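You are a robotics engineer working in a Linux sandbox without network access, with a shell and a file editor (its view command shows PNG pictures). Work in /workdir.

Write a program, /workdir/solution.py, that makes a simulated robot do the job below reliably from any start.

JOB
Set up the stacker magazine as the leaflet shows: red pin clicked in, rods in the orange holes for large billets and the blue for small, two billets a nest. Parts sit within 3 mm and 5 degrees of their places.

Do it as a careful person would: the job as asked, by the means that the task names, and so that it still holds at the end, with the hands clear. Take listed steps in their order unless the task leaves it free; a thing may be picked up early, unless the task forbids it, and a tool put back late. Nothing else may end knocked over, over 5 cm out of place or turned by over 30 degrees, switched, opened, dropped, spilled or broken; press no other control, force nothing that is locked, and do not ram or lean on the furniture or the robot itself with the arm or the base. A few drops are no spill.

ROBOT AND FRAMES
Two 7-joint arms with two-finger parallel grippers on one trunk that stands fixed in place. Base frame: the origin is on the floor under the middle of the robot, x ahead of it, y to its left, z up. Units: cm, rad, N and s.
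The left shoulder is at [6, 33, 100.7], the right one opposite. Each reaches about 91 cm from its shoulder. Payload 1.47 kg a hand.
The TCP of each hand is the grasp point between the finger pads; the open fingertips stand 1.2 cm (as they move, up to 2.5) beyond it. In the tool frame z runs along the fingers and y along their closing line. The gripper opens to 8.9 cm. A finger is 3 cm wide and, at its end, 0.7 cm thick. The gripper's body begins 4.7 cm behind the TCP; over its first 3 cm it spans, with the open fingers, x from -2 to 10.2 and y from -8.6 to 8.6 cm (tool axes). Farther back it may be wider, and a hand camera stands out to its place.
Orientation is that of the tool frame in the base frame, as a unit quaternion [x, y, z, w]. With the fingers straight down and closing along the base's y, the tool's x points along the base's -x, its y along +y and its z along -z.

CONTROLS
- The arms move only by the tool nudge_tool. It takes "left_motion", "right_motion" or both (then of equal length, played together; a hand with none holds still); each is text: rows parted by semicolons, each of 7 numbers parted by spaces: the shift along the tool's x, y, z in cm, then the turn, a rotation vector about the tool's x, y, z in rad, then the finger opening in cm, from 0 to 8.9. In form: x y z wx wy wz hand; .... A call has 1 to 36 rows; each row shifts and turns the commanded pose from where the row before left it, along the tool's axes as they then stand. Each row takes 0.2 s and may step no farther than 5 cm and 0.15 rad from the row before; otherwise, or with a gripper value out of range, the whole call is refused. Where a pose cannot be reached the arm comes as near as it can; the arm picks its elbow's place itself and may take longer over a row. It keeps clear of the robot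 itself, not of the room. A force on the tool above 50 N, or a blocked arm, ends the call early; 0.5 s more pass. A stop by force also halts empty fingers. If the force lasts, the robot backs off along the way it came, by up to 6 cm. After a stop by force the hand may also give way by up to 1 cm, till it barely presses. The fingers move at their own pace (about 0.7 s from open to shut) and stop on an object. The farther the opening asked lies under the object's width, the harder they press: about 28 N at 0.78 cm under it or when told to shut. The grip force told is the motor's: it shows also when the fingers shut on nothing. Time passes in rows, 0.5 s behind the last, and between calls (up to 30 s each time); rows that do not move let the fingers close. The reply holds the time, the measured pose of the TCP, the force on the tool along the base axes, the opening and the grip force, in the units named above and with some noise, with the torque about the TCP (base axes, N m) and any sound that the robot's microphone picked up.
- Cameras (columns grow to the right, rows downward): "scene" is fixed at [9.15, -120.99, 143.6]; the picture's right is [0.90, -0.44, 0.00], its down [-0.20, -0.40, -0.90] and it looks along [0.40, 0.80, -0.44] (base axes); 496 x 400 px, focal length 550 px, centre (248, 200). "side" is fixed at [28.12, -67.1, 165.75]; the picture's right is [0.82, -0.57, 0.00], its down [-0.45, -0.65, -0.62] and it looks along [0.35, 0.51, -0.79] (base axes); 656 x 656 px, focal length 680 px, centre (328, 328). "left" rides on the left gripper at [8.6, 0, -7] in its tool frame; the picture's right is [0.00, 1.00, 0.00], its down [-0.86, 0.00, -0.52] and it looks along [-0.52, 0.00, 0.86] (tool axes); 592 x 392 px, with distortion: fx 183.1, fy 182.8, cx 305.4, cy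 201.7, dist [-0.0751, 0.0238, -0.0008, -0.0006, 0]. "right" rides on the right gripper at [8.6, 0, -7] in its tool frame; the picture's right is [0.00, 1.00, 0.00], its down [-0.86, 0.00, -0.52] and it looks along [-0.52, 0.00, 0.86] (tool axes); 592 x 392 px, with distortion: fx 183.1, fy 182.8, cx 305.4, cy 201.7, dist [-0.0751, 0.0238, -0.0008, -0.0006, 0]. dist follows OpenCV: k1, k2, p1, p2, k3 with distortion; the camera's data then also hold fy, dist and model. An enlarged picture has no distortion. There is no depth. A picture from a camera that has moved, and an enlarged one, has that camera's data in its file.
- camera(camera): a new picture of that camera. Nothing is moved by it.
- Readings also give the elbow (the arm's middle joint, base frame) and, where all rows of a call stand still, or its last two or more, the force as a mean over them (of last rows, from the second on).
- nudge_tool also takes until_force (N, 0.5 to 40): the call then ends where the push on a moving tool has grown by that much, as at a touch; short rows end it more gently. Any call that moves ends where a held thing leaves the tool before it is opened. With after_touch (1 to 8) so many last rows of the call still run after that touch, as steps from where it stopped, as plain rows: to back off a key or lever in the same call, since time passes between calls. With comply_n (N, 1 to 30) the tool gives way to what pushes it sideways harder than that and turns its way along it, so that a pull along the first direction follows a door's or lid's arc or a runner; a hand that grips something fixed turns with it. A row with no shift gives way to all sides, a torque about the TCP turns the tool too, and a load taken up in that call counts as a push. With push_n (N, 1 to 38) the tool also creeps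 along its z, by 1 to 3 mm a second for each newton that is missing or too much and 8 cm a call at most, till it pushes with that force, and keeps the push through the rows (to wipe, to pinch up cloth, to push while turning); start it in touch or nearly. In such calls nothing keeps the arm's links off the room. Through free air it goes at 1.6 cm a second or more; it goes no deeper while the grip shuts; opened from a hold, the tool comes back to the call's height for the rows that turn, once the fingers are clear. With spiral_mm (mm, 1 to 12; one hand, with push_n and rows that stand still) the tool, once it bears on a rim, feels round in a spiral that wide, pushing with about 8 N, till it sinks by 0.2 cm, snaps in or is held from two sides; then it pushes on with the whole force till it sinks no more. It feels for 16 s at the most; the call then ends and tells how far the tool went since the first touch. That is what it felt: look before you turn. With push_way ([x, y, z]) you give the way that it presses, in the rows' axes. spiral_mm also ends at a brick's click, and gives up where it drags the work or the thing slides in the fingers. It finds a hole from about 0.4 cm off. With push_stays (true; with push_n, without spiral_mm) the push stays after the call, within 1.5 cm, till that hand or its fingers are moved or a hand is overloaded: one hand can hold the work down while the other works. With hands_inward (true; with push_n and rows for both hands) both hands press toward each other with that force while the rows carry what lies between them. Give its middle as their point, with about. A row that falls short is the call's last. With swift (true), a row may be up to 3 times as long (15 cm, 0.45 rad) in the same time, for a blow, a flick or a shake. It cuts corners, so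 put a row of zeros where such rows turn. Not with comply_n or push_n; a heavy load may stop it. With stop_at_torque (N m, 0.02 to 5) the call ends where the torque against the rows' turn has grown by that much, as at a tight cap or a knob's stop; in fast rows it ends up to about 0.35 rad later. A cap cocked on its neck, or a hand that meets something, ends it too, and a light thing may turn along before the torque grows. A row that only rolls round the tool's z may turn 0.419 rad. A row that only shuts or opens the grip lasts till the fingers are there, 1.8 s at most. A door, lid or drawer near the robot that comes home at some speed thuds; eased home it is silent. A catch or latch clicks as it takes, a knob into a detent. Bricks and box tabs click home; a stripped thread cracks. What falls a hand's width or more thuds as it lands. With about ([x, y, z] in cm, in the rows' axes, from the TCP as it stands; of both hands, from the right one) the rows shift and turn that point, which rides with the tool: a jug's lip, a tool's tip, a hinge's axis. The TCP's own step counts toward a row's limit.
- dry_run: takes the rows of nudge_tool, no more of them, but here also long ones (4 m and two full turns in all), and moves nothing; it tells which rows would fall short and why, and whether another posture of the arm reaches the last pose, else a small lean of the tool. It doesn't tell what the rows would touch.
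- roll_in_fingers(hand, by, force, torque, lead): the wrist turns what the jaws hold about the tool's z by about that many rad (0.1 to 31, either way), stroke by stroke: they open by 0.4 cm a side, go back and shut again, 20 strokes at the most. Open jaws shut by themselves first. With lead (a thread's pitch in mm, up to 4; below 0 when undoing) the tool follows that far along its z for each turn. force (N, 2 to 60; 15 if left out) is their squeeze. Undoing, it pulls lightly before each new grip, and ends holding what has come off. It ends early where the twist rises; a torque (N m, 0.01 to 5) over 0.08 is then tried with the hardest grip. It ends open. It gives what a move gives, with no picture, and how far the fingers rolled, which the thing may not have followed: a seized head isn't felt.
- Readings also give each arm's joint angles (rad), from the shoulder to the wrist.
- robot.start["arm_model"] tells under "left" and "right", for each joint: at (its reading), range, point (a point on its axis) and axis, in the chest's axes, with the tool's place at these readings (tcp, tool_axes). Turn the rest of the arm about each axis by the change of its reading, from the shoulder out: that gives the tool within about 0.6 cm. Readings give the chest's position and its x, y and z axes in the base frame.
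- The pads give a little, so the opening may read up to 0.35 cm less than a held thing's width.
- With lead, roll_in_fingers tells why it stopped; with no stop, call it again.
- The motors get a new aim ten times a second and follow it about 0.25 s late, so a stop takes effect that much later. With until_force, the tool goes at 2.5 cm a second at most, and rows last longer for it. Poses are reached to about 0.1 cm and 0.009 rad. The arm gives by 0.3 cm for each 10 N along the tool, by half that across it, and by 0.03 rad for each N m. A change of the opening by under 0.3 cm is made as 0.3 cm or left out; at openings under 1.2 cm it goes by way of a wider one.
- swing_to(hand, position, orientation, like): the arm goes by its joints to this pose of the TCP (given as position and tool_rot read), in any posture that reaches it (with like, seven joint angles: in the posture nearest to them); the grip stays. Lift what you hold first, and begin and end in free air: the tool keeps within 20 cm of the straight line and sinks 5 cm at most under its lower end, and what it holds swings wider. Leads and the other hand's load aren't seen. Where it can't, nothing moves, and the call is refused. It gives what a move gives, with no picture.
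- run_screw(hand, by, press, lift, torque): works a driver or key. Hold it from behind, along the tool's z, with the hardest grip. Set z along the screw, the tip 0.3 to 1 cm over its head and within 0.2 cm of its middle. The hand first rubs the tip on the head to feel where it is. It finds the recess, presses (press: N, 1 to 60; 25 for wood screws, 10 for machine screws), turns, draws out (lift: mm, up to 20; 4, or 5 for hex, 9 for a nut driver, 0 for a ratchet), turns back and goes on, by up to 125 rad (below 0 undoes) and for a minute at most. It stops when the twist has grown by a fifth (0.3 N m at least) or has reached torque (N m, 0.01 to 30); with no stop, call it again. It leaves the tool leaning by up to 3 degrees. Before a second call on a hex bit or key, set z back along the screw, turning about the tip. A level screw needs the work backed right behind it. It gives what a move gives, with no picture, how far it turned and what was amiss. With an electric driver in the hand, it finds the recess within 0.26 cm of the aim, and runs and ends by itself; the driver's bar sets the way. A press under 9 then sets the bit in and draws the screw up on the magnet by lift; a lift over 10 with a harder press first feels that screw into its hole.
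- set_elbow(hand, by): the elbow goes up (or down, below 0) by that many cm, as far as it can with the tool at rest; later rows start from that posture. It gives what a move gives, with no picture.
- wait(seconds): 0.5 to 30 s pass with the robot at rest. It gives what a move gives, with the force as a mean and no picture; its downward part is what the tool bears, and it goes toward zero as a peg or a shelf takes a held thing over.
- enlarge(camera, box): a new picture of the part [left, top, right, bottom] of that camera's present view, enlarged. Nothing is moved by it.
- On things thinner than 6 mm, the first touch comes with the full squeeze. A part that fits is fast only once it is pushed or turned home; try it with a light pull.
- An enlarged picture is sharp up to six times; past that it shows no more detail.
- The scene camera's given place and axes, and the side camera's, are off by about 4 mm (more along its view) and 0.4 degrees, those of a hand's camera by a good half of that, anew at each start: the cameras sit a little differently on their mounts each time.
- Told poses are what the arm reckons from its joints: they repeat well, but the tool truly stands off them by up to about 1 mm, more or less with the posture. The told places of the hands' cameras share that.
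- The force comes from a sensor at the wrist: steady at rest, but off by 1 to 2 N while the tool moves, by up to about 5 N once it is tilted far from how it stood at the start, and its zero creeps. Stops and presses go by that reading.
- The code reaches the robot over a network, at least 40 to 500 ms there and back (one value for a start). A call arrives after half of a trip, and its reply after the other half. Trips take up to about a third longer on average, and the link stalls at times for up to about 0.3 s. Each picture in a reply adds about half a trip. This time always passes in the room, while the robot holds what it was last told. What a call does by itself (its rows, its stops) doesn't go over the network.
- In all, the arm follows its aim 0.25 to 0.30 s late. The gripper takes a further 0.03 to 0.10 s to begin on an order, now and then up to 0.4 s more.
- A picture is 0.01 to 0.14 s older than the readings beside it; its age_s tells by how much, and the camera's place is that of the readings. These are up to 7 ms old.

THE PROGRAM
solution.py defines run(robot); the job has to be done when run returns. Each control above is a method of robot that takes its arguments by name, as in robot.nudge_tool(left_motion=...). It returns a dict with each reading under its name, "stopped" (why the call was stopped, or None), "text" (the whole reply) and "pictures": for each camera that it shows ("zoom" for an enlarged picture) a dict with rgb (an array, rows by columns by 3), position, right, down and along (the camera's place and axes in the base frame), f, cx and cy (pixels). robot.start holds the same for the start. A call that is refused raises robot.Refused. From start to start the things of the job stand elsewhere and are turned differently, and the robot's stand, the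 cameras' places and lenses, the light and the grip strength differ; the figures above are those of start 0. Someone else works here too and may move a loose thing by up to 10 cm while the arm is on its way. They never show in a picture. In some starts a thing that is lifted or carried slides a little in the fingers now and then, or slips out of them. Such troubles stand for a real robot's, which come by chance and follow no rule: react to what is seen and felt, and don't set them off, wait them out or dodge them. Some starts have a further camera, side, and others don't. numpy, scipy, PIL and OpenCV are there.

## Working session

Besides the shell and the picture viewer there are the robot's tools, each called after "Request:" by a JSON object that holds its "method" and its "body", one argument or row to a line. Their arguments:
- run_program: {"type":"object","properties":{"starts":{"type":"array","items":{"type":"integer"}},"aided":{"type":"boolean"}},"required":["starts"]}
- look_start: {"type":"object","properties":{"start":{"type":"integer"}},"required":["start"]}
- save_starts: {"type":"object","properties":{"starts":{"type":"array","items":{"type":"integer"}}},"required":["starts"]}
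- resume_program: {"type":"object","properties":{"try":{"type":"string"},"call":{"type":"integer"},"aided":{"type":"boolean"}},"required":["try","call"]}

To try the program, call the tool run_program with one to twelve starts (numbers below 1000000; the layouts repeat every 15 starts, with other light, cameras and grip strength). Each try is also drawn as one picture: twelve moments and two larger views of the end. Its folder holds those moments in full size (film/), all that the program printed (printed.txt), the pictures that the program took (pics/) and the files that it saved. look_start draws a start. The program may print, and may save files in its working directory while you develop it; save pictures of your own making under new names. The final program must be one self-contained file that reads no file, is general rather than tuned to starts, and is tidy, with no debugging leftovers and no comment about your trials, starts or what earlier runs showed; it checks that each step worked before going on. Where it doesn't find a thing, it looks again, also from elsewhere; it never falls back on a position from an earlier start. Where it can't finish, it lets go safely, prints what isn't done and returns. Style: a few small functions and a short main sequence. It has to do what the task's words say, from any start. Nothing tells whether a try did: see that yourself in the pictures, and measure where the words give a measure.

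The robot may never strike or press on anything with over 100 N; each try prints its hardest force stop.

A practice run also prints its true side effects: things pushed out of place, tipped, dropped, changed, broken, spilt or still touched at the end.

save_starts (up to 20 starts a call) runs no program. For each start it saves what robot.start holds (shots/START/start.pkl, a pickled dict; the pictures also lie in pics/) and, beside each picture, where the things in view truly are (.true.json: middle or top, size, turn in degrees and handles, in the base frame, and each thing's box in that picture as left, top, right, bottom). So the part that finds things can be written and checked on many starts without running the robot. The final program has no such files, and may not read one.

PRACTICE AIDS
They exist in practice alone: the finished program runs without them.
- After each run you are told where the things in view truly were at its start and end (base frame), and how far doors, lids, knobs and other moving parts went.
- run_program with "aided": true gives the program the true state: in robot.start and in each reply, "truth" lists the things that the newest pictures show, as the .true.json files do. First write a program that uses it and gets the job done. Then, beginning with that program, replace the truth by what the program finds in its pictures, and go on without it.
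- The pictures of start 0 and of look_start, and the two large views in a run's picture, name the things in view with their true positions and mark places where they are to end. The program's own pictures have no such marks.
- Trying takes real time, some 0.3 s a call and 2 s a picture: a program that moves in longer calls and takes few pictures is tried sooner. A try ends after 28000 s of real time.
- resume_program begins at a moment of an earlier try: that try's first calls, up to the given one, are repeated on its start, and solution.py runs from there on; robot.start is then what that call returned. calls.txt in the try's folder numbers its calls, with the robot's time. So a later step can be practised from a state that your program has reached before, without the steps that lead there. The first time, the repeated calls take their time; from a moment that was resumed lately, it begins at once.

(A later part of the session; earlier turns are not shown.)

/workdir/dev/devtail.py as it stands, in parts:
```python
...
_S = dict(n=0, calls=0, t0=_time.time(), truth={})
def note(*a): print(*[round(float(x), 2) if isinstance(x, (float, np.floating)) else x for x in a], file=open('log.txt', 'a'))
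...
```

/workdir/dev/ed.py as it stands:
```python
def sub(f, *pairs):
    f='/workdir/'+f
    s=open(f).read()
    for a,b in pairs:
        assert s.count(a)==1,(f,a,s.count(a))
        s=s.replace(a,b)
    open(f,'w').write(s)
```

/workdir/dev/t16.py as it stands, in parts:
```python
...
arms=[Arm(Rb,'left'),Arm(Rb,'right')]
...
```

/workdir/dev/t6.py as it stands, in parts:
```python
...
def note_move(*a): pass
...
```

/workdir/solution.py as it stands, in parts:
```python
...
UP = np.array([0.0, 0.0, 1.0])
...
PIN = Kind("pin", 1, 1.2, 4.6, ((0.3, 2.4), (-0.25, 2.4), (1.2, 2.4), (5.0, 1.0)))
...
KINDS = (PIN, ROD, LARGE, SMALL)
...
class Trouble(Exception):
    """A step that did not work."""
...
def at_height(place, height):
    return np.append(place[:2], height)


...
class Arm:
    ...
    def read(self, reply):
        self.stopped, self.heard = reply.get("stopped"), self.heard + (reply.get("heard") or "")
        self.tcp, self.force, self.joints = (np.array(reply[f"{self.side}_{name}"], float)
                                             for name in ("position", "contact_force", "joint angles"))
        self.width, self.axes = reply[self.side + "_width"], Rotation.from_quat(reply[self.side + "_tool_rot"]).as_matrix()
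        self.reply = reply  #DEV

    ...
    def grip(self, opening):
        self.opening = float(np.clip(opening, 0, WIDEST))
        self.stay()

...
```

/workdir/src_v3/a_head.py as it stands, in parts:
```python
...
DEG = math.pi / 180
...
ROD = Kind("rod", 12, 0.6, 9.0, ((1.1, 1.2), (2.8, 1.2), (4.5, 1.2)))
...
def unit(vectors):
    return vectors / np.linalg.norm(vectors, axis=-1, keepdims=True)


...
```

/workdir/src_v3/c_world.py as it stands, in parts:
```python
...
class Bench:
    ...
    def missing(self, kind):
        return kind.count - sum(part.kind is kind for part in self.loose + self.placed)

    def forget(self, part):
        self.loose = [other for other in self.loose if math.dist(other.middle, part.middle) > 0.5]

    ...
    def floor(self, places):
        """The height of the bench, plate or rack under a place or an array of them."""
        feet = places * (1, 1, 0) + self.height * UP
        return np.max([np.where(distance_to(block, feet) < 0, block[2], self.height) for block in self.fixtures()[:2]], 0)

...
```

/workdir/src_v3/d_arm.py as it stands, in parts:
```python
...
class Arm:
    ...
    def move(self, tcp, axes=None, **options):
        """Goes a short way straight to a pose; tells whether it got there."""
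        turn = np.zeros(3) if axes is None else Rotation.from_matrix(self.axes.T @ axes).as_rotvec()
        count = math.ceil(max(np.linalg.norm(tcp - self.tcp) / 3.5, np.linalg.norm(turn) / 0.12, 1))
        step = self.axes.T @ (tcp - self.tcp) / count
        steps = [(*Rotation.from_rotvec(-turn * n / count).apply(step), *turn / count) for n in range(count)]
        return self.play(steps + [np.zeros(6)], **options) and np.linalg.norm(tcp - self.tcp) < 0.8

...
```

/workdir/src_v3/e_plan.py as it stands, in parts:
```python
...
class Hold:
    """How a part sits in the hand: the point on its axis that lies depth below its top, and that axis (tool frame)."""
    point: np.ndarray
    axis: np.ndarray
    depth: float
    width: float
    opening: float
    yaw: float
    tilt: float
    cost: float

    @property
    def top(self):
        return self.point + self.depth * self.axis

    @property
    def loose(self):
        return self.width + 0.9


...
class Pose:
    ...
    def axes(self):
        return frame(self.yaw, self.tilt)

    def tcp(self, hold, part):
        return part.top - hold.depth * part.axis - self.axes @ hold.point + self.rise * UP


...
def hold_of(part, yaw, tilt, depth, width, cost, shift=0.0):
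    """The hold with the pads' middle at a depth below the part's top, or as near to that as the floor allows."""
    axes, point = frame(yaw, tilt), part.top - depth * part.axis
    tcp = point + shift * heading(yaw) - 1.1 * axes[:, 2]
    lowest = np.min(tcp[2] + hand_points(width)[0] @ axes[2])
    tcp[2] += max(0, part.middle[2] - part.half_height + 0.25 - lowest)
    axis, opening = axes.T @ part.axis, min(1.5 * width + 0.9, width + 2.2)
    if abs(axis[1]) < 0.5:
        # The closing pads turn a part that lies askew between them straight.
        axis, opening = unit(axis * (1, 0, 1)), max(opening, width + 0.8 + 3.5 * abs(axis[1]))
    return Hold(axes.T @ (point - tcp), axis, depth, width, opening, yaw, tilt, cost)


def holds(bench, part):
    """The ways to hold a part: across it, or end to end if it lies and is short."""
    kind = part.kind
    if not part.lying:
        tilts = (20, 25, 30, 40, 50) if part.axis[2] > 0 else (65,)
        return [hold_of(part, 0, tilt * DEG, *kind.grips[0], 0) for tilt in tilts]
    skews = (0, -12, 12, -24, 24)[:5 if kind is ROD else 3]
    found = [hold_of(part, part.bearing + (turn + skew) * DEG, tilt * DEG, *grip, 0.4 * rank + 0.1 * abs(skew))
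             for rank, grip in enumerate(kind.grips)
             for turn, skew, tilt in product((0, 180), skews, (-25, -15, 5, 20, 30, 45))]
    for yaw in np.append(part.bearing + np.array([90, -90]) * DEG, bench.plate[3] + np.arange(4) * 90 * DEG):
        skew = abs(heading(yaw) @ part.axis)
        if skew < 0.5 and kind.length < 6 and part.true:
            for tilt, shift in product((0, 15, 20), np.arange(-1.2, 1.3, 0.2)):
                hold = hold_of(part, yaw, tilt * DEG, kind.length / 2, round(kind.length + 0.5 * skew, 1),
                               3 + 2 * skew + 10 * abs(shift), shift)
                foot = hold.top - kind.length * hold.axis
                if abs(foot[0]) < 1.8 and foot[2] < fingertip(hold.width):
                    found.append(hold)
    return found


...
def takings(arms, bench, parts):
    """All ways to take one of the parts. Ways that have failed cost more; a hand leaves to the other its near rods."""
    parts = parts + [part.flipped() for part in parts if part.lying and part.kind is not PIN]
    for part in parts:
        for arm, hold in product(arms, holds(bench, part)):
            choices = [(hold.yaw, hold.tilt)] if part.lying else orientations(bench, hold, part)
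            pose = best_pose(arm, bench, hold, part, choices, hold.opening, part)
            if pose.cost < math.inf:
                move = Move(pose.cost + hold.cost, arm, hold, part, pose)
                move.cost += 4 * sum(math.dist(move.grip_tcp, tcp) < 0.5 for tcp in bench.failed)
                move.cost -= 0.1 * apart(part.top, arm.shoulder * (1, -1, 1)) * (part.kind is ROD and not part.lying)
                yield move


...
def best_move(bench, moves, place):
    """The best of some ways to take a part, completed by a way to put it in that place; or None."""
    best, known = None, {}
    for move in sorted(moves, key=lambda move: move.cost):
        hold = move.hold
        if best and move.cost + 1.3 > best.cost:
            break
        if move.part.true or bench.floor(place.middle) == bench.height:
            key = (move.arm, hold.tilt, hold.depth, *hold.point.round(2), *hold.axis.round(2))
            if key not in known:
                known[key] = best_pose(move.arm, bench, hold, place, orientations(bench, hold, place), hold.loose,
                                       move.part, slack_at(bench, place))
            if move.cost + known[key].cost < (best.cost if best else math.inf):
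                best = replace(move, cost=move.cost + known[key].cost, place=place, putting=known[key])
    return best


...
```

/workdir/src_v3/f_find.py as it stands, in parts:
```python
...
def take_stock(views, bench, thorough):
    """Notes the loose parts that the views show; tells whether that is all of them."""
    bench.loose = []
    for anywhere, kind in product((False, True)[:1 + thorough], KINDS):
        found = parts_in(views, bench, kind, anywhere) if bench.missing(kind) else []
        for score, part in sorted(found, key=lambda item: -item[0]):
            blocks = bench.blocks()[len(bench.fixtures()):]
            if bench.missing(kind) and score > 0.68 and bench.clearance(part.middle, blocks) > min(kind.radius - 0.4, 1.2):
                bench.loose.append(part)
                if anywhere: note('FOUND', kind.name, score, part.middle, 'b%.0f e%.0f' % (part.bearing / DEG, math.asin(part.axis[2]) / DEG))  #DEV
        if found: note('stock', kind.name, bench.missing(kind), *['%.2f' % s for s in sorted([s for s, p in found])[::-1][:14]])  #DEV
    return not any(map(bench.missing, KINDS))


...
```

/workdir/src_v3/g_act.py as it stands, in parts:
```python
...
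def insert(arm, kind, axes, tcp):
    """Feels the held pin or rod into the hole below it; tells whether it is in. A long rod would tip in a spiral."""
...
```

View /workdir/tmp/o.png

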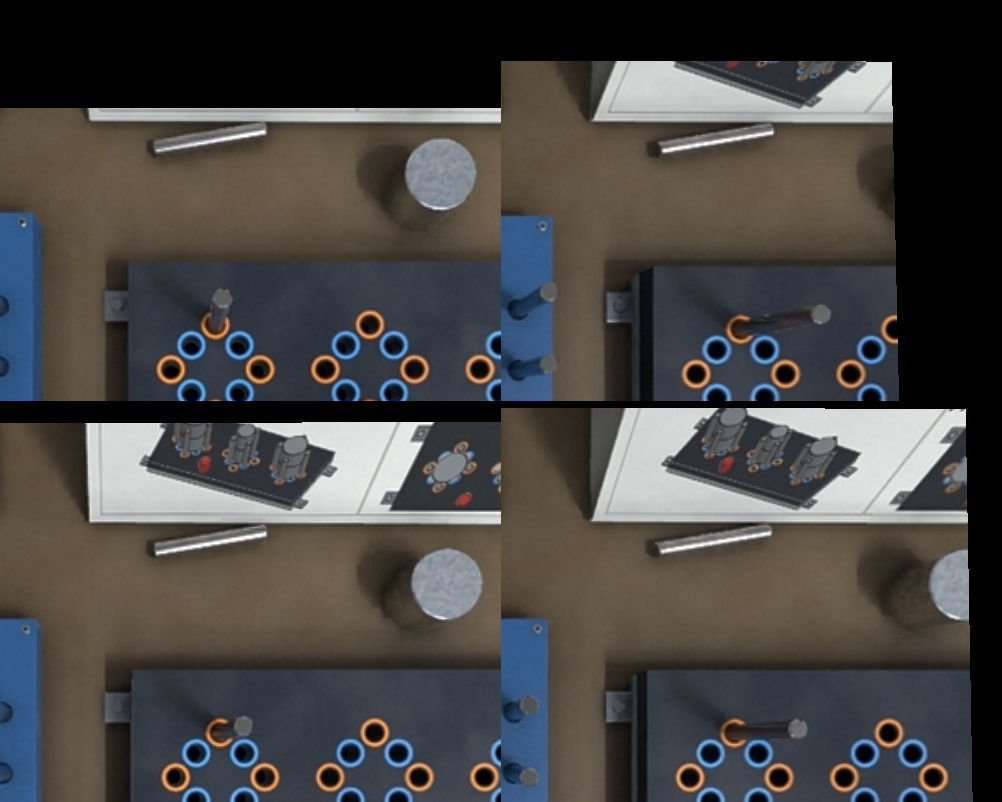

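```bash
cd /workdir; cat > tmp/e1.py <<'E'
import sys; sys.path.insert(0,'dev')
from ed import sub
sub('src/e_plan.py',
('''    tilt: float
    cost: float

    @property
    def top''','''    tilt: float
    cost: float
    exact: bool

    @property
    def top'''),
('''    if abs(axis[1]) < 0.5:
        # The closing pads turn a part that lies askew between them straight.
        axis, opening = unit(axis * (1, 0, 1)), max(opening, width + 0.8 + 3.5 * abs(axis[1]))
    return Hold(axes.T @ (point - tcp), axis, depth, width, opening, yaw, tilt, cost)
''','''    skew = math.asin(abs(axis[1]) * 0.999) if width <= 2 * part.kind.radius else 0
    if width <= 2 * part.kind.radius:
        # The closing pads turn a part that lies askew between them straight.
        axis, opening = unit(axis * (1, 0, 1)), max(opening, width / math.cos(skew) + 0.8 + 3 * math.tan(skew))
    return Hold(axes.T @ (point - tcp), axis, depth, width, opening, yaw, tilt, cost, part.true and skew < 0.5)
'''),
('''    skews = (0, -12, 12, -24, 24)[:5 if kind is ROD else 3]''','''    skews = (0, -12, 12, -24, 24, -38, 38, -52, 52)[:9 if kind is ROD else 3]'''),
('''        if skew < 0.5 and kind.length < 6 and part.true:
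            for tilt, shift in product((0, 15, 20), np.arange(-1.2, 1.3, 0.2)):
                hold = hold_of(part, yaw, tilt * DEG, kind.length / 2, round(kind.length + 0.5 * skew, 1),
                               3 + 2 * skew + 10 * abs(shift), shift)
''','''        if skew < 0.5 and kind.length < 6 and part.true:
            for tilt, shift in product((0, 15, 20), np.arange(-1.2, 1.3, 0.2)):
                hold = hold_of(part, yaw, tilt * DEG, kind.length / 2, round(kind.length + 0.5 * skew, 1),
                               3 + 2 * skew + 10 * abs(shift), shift)
'''),
('''        if move.part.true or bench.floor(place.middle) == bench.height:''','''        if hold.exact or bench.floor(place.middle) == bench.height:'''),
)
E
grep -n "abs(hold.axis\[1\])\|abs(axis\[1\])" src/*.py
```

```text
src/e_plan.py:68:    if abs(axis[1]) < 0.5:
src/e_plan.py:70:        axis, opening = unit(axis * (1, 0, 1)), max(opening, width + 0.8 + 3.5 * abs(axis[1]))
src/e_plan.py:102:            if abs(hold.axis[1]) < 0.5 or abs(tilt - hold.tilt) < 1e-3:
```

```bash
cd /workdir; cat > tmp/e1.py <<'E'
import sys; sys.path.insert(0,'dev')
from ed import sub
sub('src/e_plan.py',
('''    tilt: float
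    cost: float

    @property
    def top''','''    tilt: float
    cost: float
    exact: bool

    @property
    def top'''),
('''    if abs(axis[1]) < 0.5:
        # The closing pads turn a part that lies askew between them straight.
        axis, opening = unit(axis * (1, 0, 1)), max(opening, width + 0.8 + 3.5 * abs(axis[1]))
    return Hold(axes.T @ (point - tcp), axis, depth, width, opening, yaw, tilt, cost)
''','''    skew = math.asin(abs(axis[1])) if abs(axis[1]) < 0.83 else None
    if skew is not None:
        # The closing pads turn a part that lies askew between them straight.
        axis, opening = unit(axis * (1, 0, 1)), max(opening, width / math.cos(skew) + 0.8 + 3 * math.tan(skew))
    return Hold(axes.T @ (point - tcp), axis, depth, width, opening, yaw, tilt, cost, part.true and (skew or 0) < 0.5)
'''),
('''    skews = (0, -12, 12, -24, 24)[:5 if kind is ROD else 3]''','''    skews = (0, -12, 12, -24, 24, -38, 38, -52, 52)[:9 if kind is ROD else 3]'''),
('''             for turn, skew, tilt in product((0, 180), skews, (-25, -15, 5, 20, 30, 45))]''','''             for turn, skew, tilt in product((0, 180), skews, (-25, -15, 5, 20, 30, 45, 55))
             if abs(skew) < 30 or grip[0] > 2]'''),
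('''        if move.part.true or bench.floor(place.middle) == bench.height:''','''        if hold.exact or bench.floor(place.middle) == bench.height:'''),
)
sub('src/f_find.py',
('''        for score, part in sorted(found, key=lambda item: -item[0]):
''','''        for score, part in sorted(found, key=lambda item: 0.1 * bench.failures(item[1].middle, 4) - item[0]):
'''))
sub('src/e_plan.py',('''4 * sum(math.dist(move.grip_tcp, tcp) < 0.5 for tcp in bench.failed)''','''4 * bench.failures(move.grip_tcp, 0.5)'''))
sub('src/c_world.py',('''    def forget(self, part):''','''    def failures(self, place, reach):
        """How often a grip has failed near a place."""
        return sum(math.dist(place, tcp) < reach for tcp in self.failed)

    def forget(self, part):'''))
E
python tmp/e1.py
cat > dev/mode_drop.py <<'E'

# ---- experiment: let parts fall on purpose, to exercise the recovery
_put, _take, _fill = put, take, fill
_D = dict(rng=None, armed=False)
def _release(arm, hold, to, share):
    n = max(2, math.ceil(np.linalg.norm(to - arm.tcp) / 4)); step = arm.axes.T @ (to - arm.tcp) / n; k = min(int(share * n), n - 1)
    rows = "; ".join(" ".join(f"{v:.5f}" for v in (*step, 0, 0, 0, arm.opening if i < k else hold.width + 0.5)) for i in range(n))
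    a = arm.tcp; arm.opening = hold.width + 0.5
    arm.read(arm.robot.nudge_tool(**{arm.side + "_motion": rows})); note_move(arm, {})
    note('DROP', _D['kind'].name, 'at', a + (to - a) * (k + .5) / n)
    _D['armed'] = False
    raise Trouble('dropped on purpose')
def put(bench, move, hold):
    if _D['armed']:
        _release(move.arm, hold, at_height(move.putting.tcp(hold, move.place), move.arm.tcp[2]), _D['rng'].random())
    _put(bench, move, hold)
def fill(arms, bench, goal):
    if _D['rng'] is None: _D['rng'] = np.random.default_rng(int(abs(arms[0].mount[0]) * 1e6))
    _D['kind'] = goal.kind
    _D['armed'] = _D['rng'].random() < {PIN: 0.5, ROD: 0.5}.get(goal.kind, 0.67)
    try: _fill(arms, bench, goal)
    except Trouble as t:
        note('GAVE UP', t); bench.placed.append(replace(goal, top=goal.top - 30 * UP))
_survey = survey
def survey(arms, bench):
    views = _survey(arms, bench)
    T = {tuple(np.round(t['centre'])): t for v in views for t in _TR.get(id(v.shot), [])}
    odd = [(t['name'][:5], t['centre'], 'b%.0f' % (t['yaw'] + 90), t['tilt']) for t in T.values() if 3 < t.get('tilt', 0) < 177]
    note('SURVEYED', len(views), 'missing', [bench.missing(k) for k in KINDS], 'odd', odd)
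    _pickle.dump(dict(plate=bench.plate, rack=bench.rack, leaflet=bench.leaflet, loose=[(p.kind.name, p.top, p.axis) for p in bench.loose], placed=[(p.kind.name, p.top, p.axis) for p in bench.placed], truth=list(T.values())), open('b%03d.pkl' % _S['calls'], 'wb'))
    return views
_TR = {}
_note_shot = note_shot
def note_shot(arm, shot):
    _TR[id(shot)] = _S.get('last') or []; _note_shot(arm, shot)
E
cat > dev/build.py <<'E'
import glob, sys
src=''.join(open(f).read() for f in sorted(glob.glob('/workdir/src/*.py')))
if 'final' in sys.argv: src=''.join(l for l in src.splitlines(True) if not l.rstrip().endswith('#DEV'))
else: src+=open('/workdir/dev/devtail.py').read()
for a in sys.argv[1:]:
    if a.startswith('mode_'): src+=open(f'/workdir/dev/{a}.py').read()
compile(src,'solution.py','exec'); open('/workdir/solution.py','w').write(src); print(len(src.splitlines()),'lines')
E
OMP_NUM_THREADS=1 timeout 550 python dev/t16.py 1 rod 40 | grep -v '> *t[67]5 y[-0-9]* c[0-9.]*$' ; OMP_NUM_THREADS=1 python dev/t6.py pin 16 17 22 29
```

```text
28 k7 rel [10. -1.] z74 b-83 0s FAIL
28 k12 rel [  4. -14.] z77 b41 0s FAIL
16 k5 rel [  9. -17.] z74 b60 0s FAIL
28 k4 rel [ 2. 17.] z77 b180 0s FAIL
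18 k6 rel [5. 5.] z77 b-117 0s FAIL
29 k2 rel [17. 26.] z74 b-60 0s FAIL
34 40
16 rack 24 2s worst 2 p:l t20 y45 c3.5>t20 y-135 c3.0 STAGE w1.0 [59. -7.] 45 | p:r t-15 y45 c2.9>t75 y30 c3.1 | lr
17 rack 29 4s worst 3 p:r t20 y0 c2.3>t20 y27 c3.5 r0.2 STAGE w4.8 [67. -8.] 135 | p:r t-15 y135 c7.2>t75 y30 c2.5 | rr
22 rack 44 4s worst 4 p:l t0 y0 c4.7>t0 y-39 c4.4 r0.2 STAGE w4.7 [67.  4.] -135 | p:l t-15 y-135 c7.1>t75 y-30 c2.5 | ll
29 rack 29 3s worst 2 p:l t15 y-0 c5.3>t15 y-27 c2.1 STAGE w4.8 [56. -5.] -135 | p:l t-15 y-135 c3.7>t75 y-45 c2.6 | ll
```

```bash
cd /workdir; python dev/build.py mode_drop
```

```text
1335 lines
```

Request:
{"method": "run_program", "body": {
  "starts": [60,61,62,63,64,66],
  "aided": true
}}

```text
start 60: the program crashed; ended at 2001 s after 871 calls; force stops 0; side effects: mg blank0 is still touched; picture: runs/024_start60/film.png
truly, at the start (base frame, cm): guide rod middle [63.1, 28.6, 78.9], turned -90.0 degrees; guide rod middle [63.1, 24.0, 78.9], turned -90.0 degrees; guide rod middle [63.1, 19.4, 78.9], turned -90.0 degrees; guide rod middle [67.7, 28.6, 78.9], turned -90.0 degrees; guide rod middle [67.7, 24.0, 78.9], turned -90.0 degrees; guide rod middle [67.7, 19.4, 78.9], turned -90.0 degrees; guide rod middle [72.3, 28.6, 78.9], turned -90.0 degrees; guide rod middle [72.3, 24.0, 78.9], turned -90.0 degrees; guide rod middle [72.3, 19.4, 78.9], turned -90.0 degrees; guide rod middle [76.9, 28.6, 78.9], turned -90.0 degrees; guide rod middle [76.9, 24.0, 78.9], turned -90.0 degrees; guide rod middle [76.9, 19.4, 78.9], turned -90.0 degrees; large billet middle [67.5, -35.6, 76.0], turned -75.0 degrees; small billet middle [64.2, -55.1, 76.0], turned -129.0 degrees; large billet middle [84.5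, -39.7, 76.0], turned -73.0 degrees; large billet middle [54.8, -40.1, 76.0], turned 82.0 degrees
truly, at the end (base frame, cm): guide rod middle [73.8, -10.3, 79.7], turned 34.0 degrees; guide rod middle [72.0, -16.7, 79.7], turned -118.0 degrees; guide rod middle [75.3, -20.0, 79.7], turned -67.0 degrees; guide rod middle [72.0, -0.4, 79.7], turned -112.0 degrees; guide rod middle [72.0, -23.3, 79.7], turned -112.0 degrees; guide rod middle [68.7, -20.0, 79.7], turned -135.0 degrees; guide rod middle [72.0, 6.3, 79.7], turned -105.0 degrees; guide rod middle [68.7, 3.0, 79.7], turned -124.0 degrees; guide rod middle [70.2, -6.7, 79.7], turned -169.0 degrees; guide rod middle [70.2, -10.3, 79.7], turned 35.0 degrees; guide rod middle [75.3, 3.0, 79.7], turned -98.0 degrees; guide rod middle [73.8, -6.7, 79.7], turned 146.0 degrees; large billet middle [64.9, -15.1, 89.6], turned 68.0 degrees; small billet middle [71.8, -8.5, 79.2], turned -93.0 degrees; large billet middle [84.5, -39.7, 76.0], turned -73.0 degrees; large billet middle [72.0, 3.1, 79.2], turned 137.0 degrees
e/_differentiable_functions.py", line 710, in _update_jac
    self.J = self.jac_wrapped(xp_copy(self.x), f0=self.f)
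             ~~~~~~~~~~~~~~~~^^^^^^^^^^^^^^^^^^^^^^^^^^^^
    J, dct = approx_derivative(
             ~~~~~~~~~~~~~~~~~^
        self.fun,
        ^^^^^^^^^
    ...<2 lines>...
        **self.finite_diff_options,
        ^^^^^^^^^^^^^^^^^^^^^^^^^^^
    )
    ^
    J, _nfev = _dense_difference(fun_wrapped, x0, f0, h,
               ~~~~~~~~~~~~~~~~~^^^^^^^^^^^^^^^^^^^^^^^^
                             use_one_sided, method,
                             ^^^^^^^^^^^^^^^^^^^^^^
                             mf)
                             ^^^
    df = [f_eval - f0 for f_eval in f_evals]
                                    ^^^^^^^
    f = np.atleast_1d(self.fun(x, *self.args, **self.kwargs))
                      ~~~~~~~~^^^^^^^^^^^^^^^^^^^^^^^^^^^^^^
    return np.atleast_1d(self.fun(x))
                         ~~~~~~~~^^^
    return self.f(x, *self.args, **self.kwargs)
           ~~~~~~^^^^^^^^^^^^^^^^^^^^^^^^^^^^^^
  File "solution.py", line 537, in misfit
    elbow = points[3][1] - self.wall + np.interp(points[3][0], (8, 20), (16, 21))
                                       ~~~~~~~~~^^^^^^^^^^^^^^^^^^^^^^^^^^^^^^^^^
    if np.iscomplexobj(fp):
       ~~~~~~~~~~~~~~~^^^^
RecursionError: maximum recursion depth exceeded

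start 61: the program ran to its end; ended at 4886 s after 2417 calls; force stops 0; side effects: none; picture: runs/024_start61/film.png
truly, at the start (base frame, cm): guide rod middle [63.1, 28.6, 78.9], turned -90.0 degrees; guide rod middle [63.1, 24.0, 78.9], turned -90.0 degrees; guide rod middle [63.1, 19.4, 78.9], turned -90.0 degrees; guide rod middle [67.7, 28.6, 78.9], turned -90.0 degrees; guide rod middle [67.7, 24.0, 78.9], turned -90.0 degrees; guide rod middle [67.7, 19.4, 78.9], turned -90.0 degrees; guide rod middle [72.3, 28.6, 78.9], turned -90.0 degrees; guide rod middle [72.3, 24.0, 78.9], turned -90.0 degrees; guide rod middle [72.3, 19.4, 78.9], turned -90.0 degrees; guide rod middle [76.9, 28.6, 78.9], turned -90.0 degrees; guide rod middle [76.9, 24.0, 78.9], turned -90.0 degrees; guide rod middle [76.9, 19.4, 78.9], turned -90.0 degrees; large billet middle [83.4, -45.8, 76.0], turned 48.0 degrees; small billet middle [72.1, -52.2, 76.0], turned 49.0 degrees; large billet middle [55.2, -19.1, 76.0], turned -25.0 degrees; large billet middle [69.0, -42.0, 76.0], turned -150.0 degrees
truly, at the end (base frame, cm): guide rod middle [73.8, -10.3, 79.7], turned 23.0 degrees; guide rod middle [72.0, -23.3, 79.7], turned -112.0 degrees; guide rod middle [75.3, -20.0, 79.7], turned -133.0 degrees; guide rod middle [70.2, -6.8, 79.7], turned -82.0 degrees; guide rod middle [70.2, -10.3, 79.7], turned -57.0 degrees; guide rod middle [72.0, -16.7, 79.7], turned 57.0 degrees; guide rod middle [72.1, 6.5, 79.7], turned -101.0 degrees; guide rod middle [73.8, -6.7, 79.7], turned -112.0 degrees; guide rod middle [71.0, 1.6, 78.3], turned -161.0 degrees; guide rod middle [75.5, 3.0, 79.7], turned -101.0 degrees; guide rod middle [66.9, 2.1, 79.4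], turned -20.0 degrees; guide rod middle [72.2, -0.4, 79.7], turned 101.0 degrees; large billet middle [58.1, -9.1, 76.5], turned -135.0 degrees; small billet middle [71.9, -8.5, 79.2], turned 60.0 degrees; large billet middle [72.1, -20.1, 79.2], turned 9.0 degrees; large billet middle [72.2, 3.2, 80.6], turned -101.0 degrees
Not done: the left arm found no way: it found no way there; nothing moved

start 62: the program crashed; ended at 3227 s after 1407 calls; force stops 0; side effects: mg rod6 on the floor; mg rod8 on the floor; picture: runs/024_start62/film.png
truly, at the start (base frame, cm): guide rod middle [63.1, 33.6, 78.9], turned -90.0 degrees; guide rod middle [63.1, 29.0, 78.9], turned -90.0 degrees; guide rod middle [63.1, 24.4, 78.9], turned -90.0 degrees; guide rod middle [67.7, 33.6, 78.9], turned -90.0 degrees; guide rod middle [67.7, 29.0, 78.9], turned -90.0 degrees; guide rod middle [67.7, 24.4, 78.9], turned -90.0 degrees; guide rod middle [72.3, 33.6, 78.9], turned -90.0 degrees; guide rod middle [72.3, 29.0, 78.9], turned -90.0 degrees; guide rod middle [72.3, 24.4, 78.9], turned -90.0 degrees; guide rod middle [76.9, 33.6, 78.9], turned -90.0 degrees; guide rod middle [76.9, 29.0, 78.9], turned -90.0 degrees; guide rod middle [76.9, 24.4, 78.9], turned -90.0 degrees; large billet middle [55.2, -16.5, 76.0], turned 19.0 degrees; small billet middle [81.3, -24.1, 76.0], turned -168.0 degrees; large billet middle [83.8, -10.9, 76.0], turned 143.0 degrees; large billet middle [69.1, -46.4, 76.0], turned -138.0 degrees
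truly, at the end (base frame, cm): guide rod middle [73.8, -1.8, 79.7], turned -101.0 degrees; guide rod middle [70.2, -5.3, 79.7], turned -34.0 degrees; guide rod middle [75.3, -15.1, 79.7], turned -36.0 degrees; guide rod middle [72.0, -18.3, 79.7], turned 72.0 degrees; guide rod middle [70.2, -1.8, 79.7], turned -75.0 degrees; guide rod middle [74.5, 1.9, 77.8], turned -117.0 degrees; guide rod middle [41.6, 20.5, 0.6], turned 28.0 degrees; guide rod middle [68.7, 7.9, 79.7], turned -97.0 degrees; guide rod middle [57.6, 60.3, 0.6], turned -62.0 degrees; guide rod middle [75.4, 8.0, 79.7], turned -99.0 degrees; guide rod middle [72.0, 11.3, 79.7], turned -90.0 degrees; guide rod middle [72.0, 4.6, 79.7], turned -104.0 degrees; large billet middle [55.2, -16.5, 76.0], turned 19.0 degrees; small billet middle [81.3, -24.1, 76.0], turned -168.0 degrees; large billet middle [83.8, -10.9, 76.0], turned 143.0 degrees; large billet middle [72.2, 7.8, 79.2], turned -169.0 degrees
e/_differentiable_functions.py", line 710, in _update_jac
    self.J = self.jac_wrapped(xp_copy(self.x), f0=self.f)
             ~~~~~~~~~~~~~~~~^^^^^^^^^^^^^^^^^^^^^^^^^^^^
    J, dct = approx_derivative(
             ~~~~~~~~~~~~~~~~~^
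        self.fun,
        ^^^^^^^^^
    ...<2 lines>...
        **self.finite_diff_options,
        ^^^^^^^^^^^^^^^^^^^^^^^^^^^
    )
    ^
    J, _nfev = _dense_difference(fun_wrapped, x0, f0, h,
               ~~~~~~~~~~~~~~~~~^^^^^^^^^^^^^^^^^^^^^^^^
                             use_one_sided, method,
                             ^^^^^^^^^^^^^^^^^^^^^^
                             mf)
                             ^^^
    df = [f_eval - f0 for f_eval in f_evals]
                                    ^^^^^^^
    f = np.atleast_1d(self.fun(x, *self.args, **self.kwargs))
                      ~~~~~~~~^^^^^^^^^^^^^^^^^^^^^^^^^^^^^^
    return np.atleast_1d(self.fun(x))
                         ~~~~~~~~^^^
    return self.f(x, *self.args, **self.kwargs)
           ~~~~~~^^^^^^^^^^^^^^^^^^^^^^^^^^^^^^
  File "solution.py", line 537, in misfit
    elbow = points[3][1] - self.wall + np.interp(points[3][0], (8, 20), (16, 21))
                                       ~~~~~~~~~^^^^^^^^^^^^^^^^^^^^^^^^^^^^^^^^^
    if np.iscomplexobj(fp):
       ~~~~~~~~~~~~~~~^^^^
RecursionError: maximum recursion depth exceeded

start 63: the program crashed; ended at 2485 s after 1225 calls; force stops 0; side effects: mg lock on the floor; mg blank2 is still touched; picture: runs/024_start63/film.png
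truly, at the start (base frame, cm): guide rod middle [63.1, 28.6, 78.9], turned -90.0 degrees; guide rod middle [63.1, 24.0, 78.9], turned -90.0 degrees; guide rod middle [63.1, 19.4, 78.9], turned -90.0 degrees; guide rod middle [67.7, 28.6, 78.9], turned -90.0 degrees; guide rod middle [67.7, 24.0, 78.9], turned -90.0 degrees; guide rod middle [67.7, 19.4, 78.9], turned -90.0 degrees; guide rod middle [72.3, 28.6, 78.9], turned -90.0 degrees; guide rod middle [72.3, 24.0, 78.9], turned -90.0 degrees; guide rod middle [72.3, 19.4, 78.9], turned -90.0 degrees; guide rod middle [76.9, 28.6, 78.9], turned -90.0 degrees; guide rod middle [76.9, 24.0, 78.9], turned -90.0 degrees; guide rod middle [76.9, 19.4, 78.9], turned -90.0 degrees; large billet middle [54.8, -42.2, 76.0], turned -126.0 degrees; small billet middle [83.9, -43.2, 76.0], turned -121.0 degrees; large billet middle [55.9, -25.5, 76.0], turned 178.0 degrees; large billet middle [68.6, -56.2, 76.0], turned 156.0 degrees
truly, at the end (base frame, cm): guide rod middle [73.8, -10.3, 79.7], turned -57.0 degrees; guide rod middle [72.0, -16.7, 79.7], turned 74.0 degrees; guide rod middle [75.3, -20.0, 79.7], turned -136.0 degrees; guide rod middle [70.2, -6.8, 79.7], turned -79.0 degrees; guide rod middle [72.0, -23.3, 79.7], turned -111.0 degrees; guide rod middle [70.0, 13.6, 76.0], turned -42.0 degrees; guide rod middle [72.0, -0.3, 79.7], turned -114.0 degrees; guide rod middle [73.8, -6.8, 79.7], turned 36.0 degrees; guide rod middle [70.2, -10.3, 79.7], turned -80.0 degrees; guide rod middle [75.3, 3.0, 79.7], turned -101.0 degrees; guide rod middle [72.0, 6.3, 79.7], turned -105.0 degrees; guide rod middle [68.7, 3.0, 79.7], turned -104.0 degrees; large billet middle [54.8, -42.2, 76.0], turned -126.0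 degrees; small billet middle [72.0, -8.5, 79.2], turned -114.0 degrees; large billet middle [71.3, -19.6, 89.4], turned 33.0 degrees; large billet middle [68.6, -56.2, 76.0], turned 156.0 degrees
e/_differentiable_functions.py", line 710, in _update_jac
    self.J = self.jac_wrapped(xp_copy(self.x), f0=self.f)
             ~~~~~~~~~~~~~~~~^^^^^^^^^^^^^^^^^^^^^^^^^^^^
    J, dct = approx_derivative(
             ~~~~~~~~~~~~~~~~~^
        self.fun,
        ^^^^^^^^^
    ...<2 lines>...
        **self.finite_diff_options,
        ^^^^^^^^^^^^^^^^^^^^^^^^^^^
    )
    ^
    J, _nfev = _dense_difference(fun_wrapped, x0, f0, h,
               ~~~~~~~~~~~~~~~~~^^^^^^^^^^^^^^^^^^^^^^^^
                             use_one_sided, method,
                             ^^^^^^^^^^^^^^^^^^^^^^
                             mf)
                             ^^^
    df = [f_eval - f0 for f_eval in f_evals]
                                    ^^^^^^^
    f = np.atleast_1d(self.fun(x, *self.args, **self.kwargs))
                      ~~~~~~~~^^^^^^^^^^^^^^^^^^^^^^^^^^^^^^
    return np.atleast_1d(self.fun(x))
                         ~~~~~~~~^^^
    return self.f(x, *self.args, **self.kwargs)
           ~~~~~~^^^^^^^^^^^^^^^^^^^^^^^^^^^^^^
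  File "solution.py", line 537, in misfit
    elbow = points[3][1] - self.wall + np.interp(points[3][0], (8, 20), (16, 21))
                                       ~~~~~~~~~^^^^^^^^^^^^^^^^^^^^^^^^^^^^^^^^^
    if np.iscomplexobj(fp):
       ~~~~~~~~~~~~~~~^^^^
RecursionError: maximum recursion depth exceeded

start 64: the program ran to its end; ended at 3803 s after 1817 calls; force stops 0; side effects: none; picture: runs/024_start64/film.png
truly, at the start (base frame, cm): guide rod middle [63.1, 28.6, 78.9], turned -90.0 degrees; guide rod middle [63.1, 24.0, 78.9], turned -90.0 degrees; guide rod middle [63.1, 19.4, 78.9], turned -90.0 degrees; guide rod middle [67.7, 28.6, 78.9], turned -90.0 degrees; guide rod middle [67.7, 24.0, 78.9], turned -90.0 degrees; guide rod middle [67.7, 19.4, 78.9], turned -90.0 degrees; guide rod middle [72.3, 28.6, 78.9], turned -90.0 degrees; guide rod middle [72.3, 24.0, 78.9], turned -90.0 degrees; guide rod middle [72.3, 19.4, 78.9], turned -90.0 degrees; guide rod middle [76.9, 28.6, 78.9], turned -90.0 degrees; guide rod middle [76.9, 24.0, 78.9], turned -90.0 degrees; guide rod middle [76.9, 19.4, 78.9], turned -90.0 degrees; large billet middle [66.4, -34.3, 76.0], turned 16.0 degrees; small billet middle [78.3, -42.3, 76.0], turned -99.0 degrees; large billet middle [55.7, -25.0, 76.0], turned -178.0 degrees; large billet middle [60.0, -42.1, 76.0], turned 174.0 degrees
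truly, at the end (base frame, cm): guide rod middle [75.3, -20.1, 79.7], turned 153.0 degrees; guide rod middle [73.8, -10.3, 79.7], turned -83.0 degrees; guide rod middle [70.2, -10.3, 79.7], turned -75.0 degrees; guide rod middle [68.5, 3.0, 79.7], turned -101.0 degrees; guide rod middle [63.6, 15.5, 74.6], turned 84.0 degrees; guide rod middle [70.2, -6.7, 79.7], turned -83.0 degrees; guide rod middle [75.5, 3.0, 79.7], turned -101.0 degrees; guide rod middle [72.0, 6.3, 79.7], turned -51.0 degrees; guide rod middle [73.8, -6.7, 79.7], turned -84.0 degrees; guide rod middle [77.8, 4.1, 77.8], turned -109.0 degrees; guide rod middle [72.0, -0.5, 79.7], turned -169.0 degrees; guide rod middle [70.0, 3.8, 77.8], turned -15.0 degrees; large billet middle [72.1, 2.7, 79.9], turned 57.0 degrees; small billet middle [72.0, -8.5, 79.2], turned -96.0 degrees; large billet middle [71.9, -20.0, 79.2], turned 168.0 degrees; large billet middle [72.0, -20.0, 83.2], turned -178.0 degrees
Not done: the left arm found no way: it found no way there; nothing moved

start 66: the program ran to its end; ended at 3357 s after 1488 calls; force stops 0; side effects: mg blank3 was dropped, not set down; mg rod9 was dropped, not set down; mg blank4 was dropped, not set down; mg blank5 was dropped, not set down; picture: runs/024_start66/film.png
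truly, at the start (base frame, cm): guide rod middle [63.1, 33.6, 78.9], turned -90.0 degrees; guide rod middle [63.1, 29.0, 78.9], turned -90.0 degrees; guide rod middle [63.1, 24.4, 78.9], turned -90.0 degrees; guide rod middle [67.7, 33.6, 78.9], turned -90.0 degrees; guide rod middle [67.7, 29.0, 78.9], turned -90.0 degrees; guide rod middle [67.7, 24.4, 78.9], turned -90.0 degrees; guide rod middle [72.3, 33.6, 78.9], turned -90.0 degrees; guide rod middle [72.3, 29.0, 78.9], turned -90.0 degrees; guide rod middle [72.3, 24.4, 78.9], turned -90.0 degrees; guide rod middle [76.9, 33.6, 78.9], turned -90.0 degrees; guide rod middle [76.9, 29.0, 78.9], turned -90.0 degrees; guide rod middle [76.9, 24.4, 78.9], turned -90.0 degrees; large billet middle [58.0, -39.0, 76.0], turned -158.0 degrees; small billet middle [70.0, -52.6, 76.0], turned 138.0 degrees; large billet middle [77.0, -39.4, 76.0], turned 51.0 degrees; large billet middle [58.1, -54.2, 76.0], turned 42.0 degrees
truly, at the end (base frame, cm): guide rod middle [73.8, -1.8, 79.7], turned -35.0 degrees; guide rod middle [70.2, -1.8, 79.7], turned -71.0 degrees; guide rod middle [72.0, -18.3, 79.7], turned -120.0 degrees; guide rod middle [68.7, 8.0, 79.7], turned -101.0 degrees; guide rod middle [70.2, -5.3, 79.7], turned -15.0 degrees; guide rod middle [72.0, -11.7, 79.7], turned -122.0 degrees; guide rod middle [72.0, 11.3, 79.7], turned -101.0 degrees; guide rod middle [75.3, -15.0, 79.7], turned -113.0 degrees; guide rod middle [76.0, -12.5, 77.8], turned -151.0 degrees; guide rod middle [75.5, 18.1, 74.6], turned 137.0 degrees; guide rod middle [75.3, 8.0, 79.7], turned -115.0 degrees; guide rod middle [72.0, 4.7, 79.7], turned 19.0 degrees; large billet middle [72.2, -15.2, 79.2], turned -100.0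 degrees; small billet middle [72.1, -3.8, 79.2], turned 143.0 degrees; large billet middle [71.8, 8.7, 83.7], turned 6.0 degrees; large billet middle [72.2, 8.0, 79.2], turned 102.0 degrees
Not done: a large billet does not sit in the middle of its nest
```

```bash
cd /workdir; cat > dev/dr.sh <<'E'
#!/bin/bash
# dr.sh run : drop-experiment digest
grep -n 'DROP\|SURVEYED\|TROUBLE\|FOUND\|GAVE UP\|STRAIGHTEN\|NOT DONE\|MOVE' runs/$1/log.txt | python3 -c "
import sys,re
show=False; last=''
for l in sys.stdin:
    n,l=l.rstrip().split(':',1); l=re.sub(r' +',' ',l).replace('[ ','[').replace(' ]',']').replace(\"'\",'')
    l=re.sub(r'(\d\.\d)\d+',r'\1',l); l=re.sub(r' real \d+| rise 0.0| billet|TROUBLE |guide, ','',l)
    if 'on purpose' in l: continue
    if l.startswith('SURVEYED'):
        l=l.replace('SURVEYED','S').replace('missing ','')
        if l.endswith('[0, 0, 0, 0] odd []') or l==last: print(n,l[:4]); continue
        last=l
    if l.startswith('MOVE'):
        m=re.match(r'MOVE \w+ (\w+) \[(\S+) (\S+) (\S+)\]',l); z=float(m[4])
        if not 'STAGE' in l and (m[1]=='rod' and 83.1<z<83.8 or m[1] in('large','small') and 77.8<z<78.3): continue
        l=l.replace('MOVE ','M ')
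    print(n,l[:${2:-170}])
" | head -${3:-70}
E
for s in 60 62; do echo == $s; bash dev/dr.sh 024_start$s; done
```

```text
== 60
50 S 4 
57 M left pin [79.9 40.0 75.2] y51 t30 w 2.4 -> [59.7 -8.5 75.2] y0 t30 cost 4.5 STAGE
65 DROP pin at [74.3 27.4 91.0]
97 S 8 
101 M left pin [76.4 33.9 75.2] y90 t0 w 4.7 -> [59.7 -8.5 75.2] y81 t0 cost 10.9 STAGE
110 the left hand was stopped on its way
141 S 8 
146 M right pin [59.7 -25.6 75.2] y96 t-15 w 2.4 -> [66.2 -2.8 80.0] y30 t75 cost 7.5
196 DROP rod at [75.3 12.2 94.8]
238 FOUND rod 0.8 [74.5 12.2 77.0] b80 e-29
240 S 12 [0, 0, 0, 0] odd [([74.5, 12.1, 76.5], b52, 63)]
323 DROP rod at [71.5 22.3 94.9]
364 FOUND rod 0.8 [74.5 12.1 76.7] b-101 e34
366 S 12
403 DROP rod at [74.4 2.6 94.9]
444 FOUND rod 0.9 [73.6 -7.5 77.8] b-134 e0
445 FOUND rod 0.8 [74.5 12.2 76.9] b-100 e28
447 S 12 [0, 0, 0, 0] odd [([74.5, 12.1, 76.5], b52, 63), ([73.7, -7.5, 77.8], b46, 90)]
449 M right rod [70.5 -10.8 77.8] y-134 t-25 w 1.2 -> [73.7 -6.7 84.2] y22 t65 cost 11.0
481 a rod was lost in lifting
523 FOUND rod 0.8 [74.5 12.2 76.9] b-100 e28
525 S 12 [0, 0, 0, 0] odd [([74.5, 12.1, 76.5], b52, 63)]
539 DROP rod at [68.6 5.6 94.9]
580 FOUND rod 0.9 [66.3 2.5 77.8] b-131 e0
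581 FOUND rod 0.8 [74.5 12.0 76.7] b-102 e32
583 S 12 [0, 0, 0, 0] odd [([66.2, 2.7, 77.8], b49, 90), ([74.5, 12.1, 76.5], b52, 63)]
587 M left rod [63.3 -0.7 77.8] y-143 t-25 w 1.2 -> [73.7 -10.3 84.2] y-0 t65 cost 11.5
640 DROP rod at [70.4 2.5 94.8]
681 FOUND rod 0.9 [65.8 1.9 77.8] b150 e0
682 FOUND rod 0.8 [74.5 12.2 76.9] b80 e-30
684 S 12 [0, 0, 0, 0] odd [([65.9, 1.9, 77.8], b-31, 90), ([74.5, 12.1, 76.5], b52, 63)]
687 M right rod [61.9 4.2 77.8] y150 t-25 w 1.2 -> [70.2 -6.7 84.2] y22 t65 cost 7.6
710 M left rod [75.2 16.0 74.7] y-88 t30 w 1.2 -> [54.3 -5.3 74.6] y-45 t-0 rise 0.8 cost 9.2 STAGE
727 M right rod [60.6 -11.7 74.6] y-45 t-15 w 1.2 -> [70.2 -10.3 84.2] y-0 t75 cost 6.2
763 DROP rod at [68.6 -0.4 94.8]
806 FOUND rod 0.8 [50.2 0.3 74.6] b170 e0
808 S 12 [0, 0, 0, 0] odd [([50.3, 0.4, 74.6], b-10, 90)]
812 M right rod [54.6 -0.4 74.6] y-10 t-15 w 1.2 -> [75.3 -20.0 84.2] y7 t75 cost 6.2
897 DROP rod at [67.4 5.8 94.8]
936 FOUND rod 0.8 [67.6 -0.4 81.7] b0 e90
938 S 12
943 M right rod [67.6 -0.2 86.2] y67 t30 w 1.2 -> [68.6 -20.0 84.2] y15 t30 cost -3.7
996 a small has been moved
1013 S 4 
1027 DROP small at [66.8 -11. 91.0]
1067 FOUND small 0.8 [69.0 -13.2 79.0] b135 e0
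1069 S 12
1107 DROP large at [70.9 -22.4 91.0]
1144 FOUND large 0.7 [58.2 -32.4 76.6] b-122 e0
1146 FOUND small 0.8 [69.0 -13.2 79.0] b135 e0
1148 S 12 [0, 0, 0, 0] odd [(large, [58.4, -32.5, 76.6], b238, 90)]
1151 M right large [57.1 -34.1 76.6] y-32 t15 w 4.0 -> [58.9 -9.9 76.6] y45 t15 cost 6.8 STAGE
1165 M right large [56.0 -7.1 76.6] y135 t-25 w 5.2 -> [71.9 -20.0 81.2] y45 t65 rise 4.8 cost 22.1
== 62
50 S 4 
58 M right pin [60.7 2.0 75.1] y-0 t20 w 4.8 -> [66.8 -7.6 78.3] y27 t20 rise 0.2 cost 9.3 STAGE
66 DROP pin at [62.2 -1.6 91.0]
97 S 8 
102 M right pin [61.3 1.4 75.1] y-0 t20 w 4.6 -> [68.4 -11.5 78.3] y-0 t20 rise 0.2 cost 8.7 STAGE
119 M right pin [68.6 -11.5 78.3] y-90 t-15 w 2.4 -> [66.1 2.2 79.9] y30 t75 cost 10.0
217 a rod was lost in lifting
257 FOUND rod 0.7 [67.8 23.6 80.9] b0 e90
259 S 12 [0, 0, 0, 0] odd [([72.7, 37.3, 0.6], b118, 90), ([45.6, 22.7, 0.6], b118, 90), ([41.6, 20.5, 0.6], b118, 90)]
295 DROP rod at [67.6 20.9 94.7]
335 FOUND rod 0.7 [68.0 17.5 76.6] b100 e-29
336 FOUND rod 0.7 [63.5 23.7 80.9] b0 e90
338 S 12 [0, 0, 0, 0] odd [([68.0, 17.5, 76.4], b80, 65), ([41.6, 20.5, 0.6], b118, 90)]
374 DROP rod at [71.9 22.5 94.7]
414 FOUND rod 0.7 [67.8 23.6 80.9] b0 e90
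415 FOUND rod 0.7 [68.0 17.5 76.4] b99 e-32
416 FOUND rod 0.7 [63.5 23.6 80.9] b0 e90
418 S 12 [0, 0, 0, 0] odd [([68.0, 17.5, 76.4], b80, 65), ([41.6, 20.5, 0.6], b118, 90), ([57.6, 60.3, 0.6], b28, 90)]
456 DROP rod at [64.2 24.1 94.6]
496 FOUND rod 0.9 [64.8 24.3 77.0] b94 e0
497 FOUND rod 0.7 [68.8 9.5 81.6] b0 e90
498 FOUND rod 0.7 [68.1 17.4 76.5] b99 e-29
499 FOUND rod 0.7 [75.1 9.5 81.6] b0 e90
501 S 12 [0, 0, 0, 0] odd [([64.8, 24.2, 77.2], b94, 90), ([68.0, 17.5, 76.4], b80, 65), ([41.6, 20.5, 0.6], b118, 90), ([57.6, 60.3, 0.6], b28, 90)]
506 M left rod [68.8 9.5 86.1] y-98 t40 w 1.2 -> [73.7 -5.3 84.1] y-0 t40 cost -0.6
510 a rod has been moved
551 FOUND rod 0.9 [64.8 24.3 77.0] b94 e0
552 FOUND rod 0.7 [68.9 9.5 81.6] b0 e90
553 FOUND rod 0.7 [67.8 23.6 80.9] b0 e90
554 FOUND rod 0.7 [68.0 17.6 76.4] b100 e-32
556 S 12
561 M left rod [68.9 9.5 86.1] y-98 t40 w 1.2 -> [73.7 -5.3 84.1] y-0 t40 cost -0.2
565 a rod has been moved
606 FOUND rod 0.9 [64.8 24.3 77.0] b94 e0
607 FOUND rod 0.7 [68.0 17.6 76.6] b100 e-32
608 FOUND rod 0.7 [68.8 9.5 81.6] b0 e90
609 FOUND rod 0.6 [75.1 9.6 81.6] b0 e90
611 S 12
616 M left rod [68.8 9.5 86.1] y-98 t40 w 1.2 -> [73.7 -5.3 84.1] y-0 t40 cost -0.6
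620 a rod has been moved
661 FOUND rod 0.9 [64.8 24.4 77.0] b94 e0
662 FOUND rod 0.7 [68.9 9.5 81.6] b0 e90
663 FOUND rod 0.7 [68.0 17.5 76.5] b100 e-32
664 FOUND rod 0.7 [67.8 23.6 80.9] b0 e90
666 S 12
671 a rod is not where it was
710 FOUND rod 0.9 [64.7 24.4 77.0] b93 e0
711 FOUND rod 0.7 [68.0 17.4 76.4] b99 e-32
712 FOUND rod 0.7 [68.8 9.5 81.6] b0 e90
713 FOUND rod 0.7 [68.7 17.0 80.9] b88 e43
715 S 12
720 M left rod [68.8 9.5 86.1] y-98 t40 w 1.2 -> [73.7 -5.3 84.1] y-0 t40 cost -0.6
724 a rod has been moved
765 FOUND rod 0.9 [64.8 24.4 77.0] b94 e0
766 FOUND rod 0.7 [68.0 17.5 76.4] b99 e-35
767 FOUND rod 0.7 [68.9 9.5 81.6] b0 e90
768 FOUND rod 0.7 [75.1 9.5 81.6] b0 e90
770 S 12
775 M left rod [68.9 9.5 86.1] y-98 t40 w 1.2 -> [73.7 -5.3 84.1] y-0 t40 cost -0.2
779 a rod has been moved
820 FOUND rod 0.9 [64.8 24.4 77.0] b95 e0
821 FOUND rod 0.7 [68.8 9.5 81.6] b0 e90
822 FOUND rod 0.7 [68.0 17.6 76.6] b100 e-32
823 FOUND rod 0.7 [75.1 9.5 81.6] b0 e90
825 S 12
830 M left rod [68.8 9.5 86.1] y-98 t40 w 1.2 -> [73.7 -5.3 84.1] y-0 t40 cost -0.6
834 a rod has been moved
875 FOUND rod 0.9 [64.7 24.3 77.0] b93 e0
876 FOUND rod 0.7 [68.9 9.5 81.6] b0 e90
877 FOUND rod 0.7 [68.0 17.4 76.5] b100 e-29
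```

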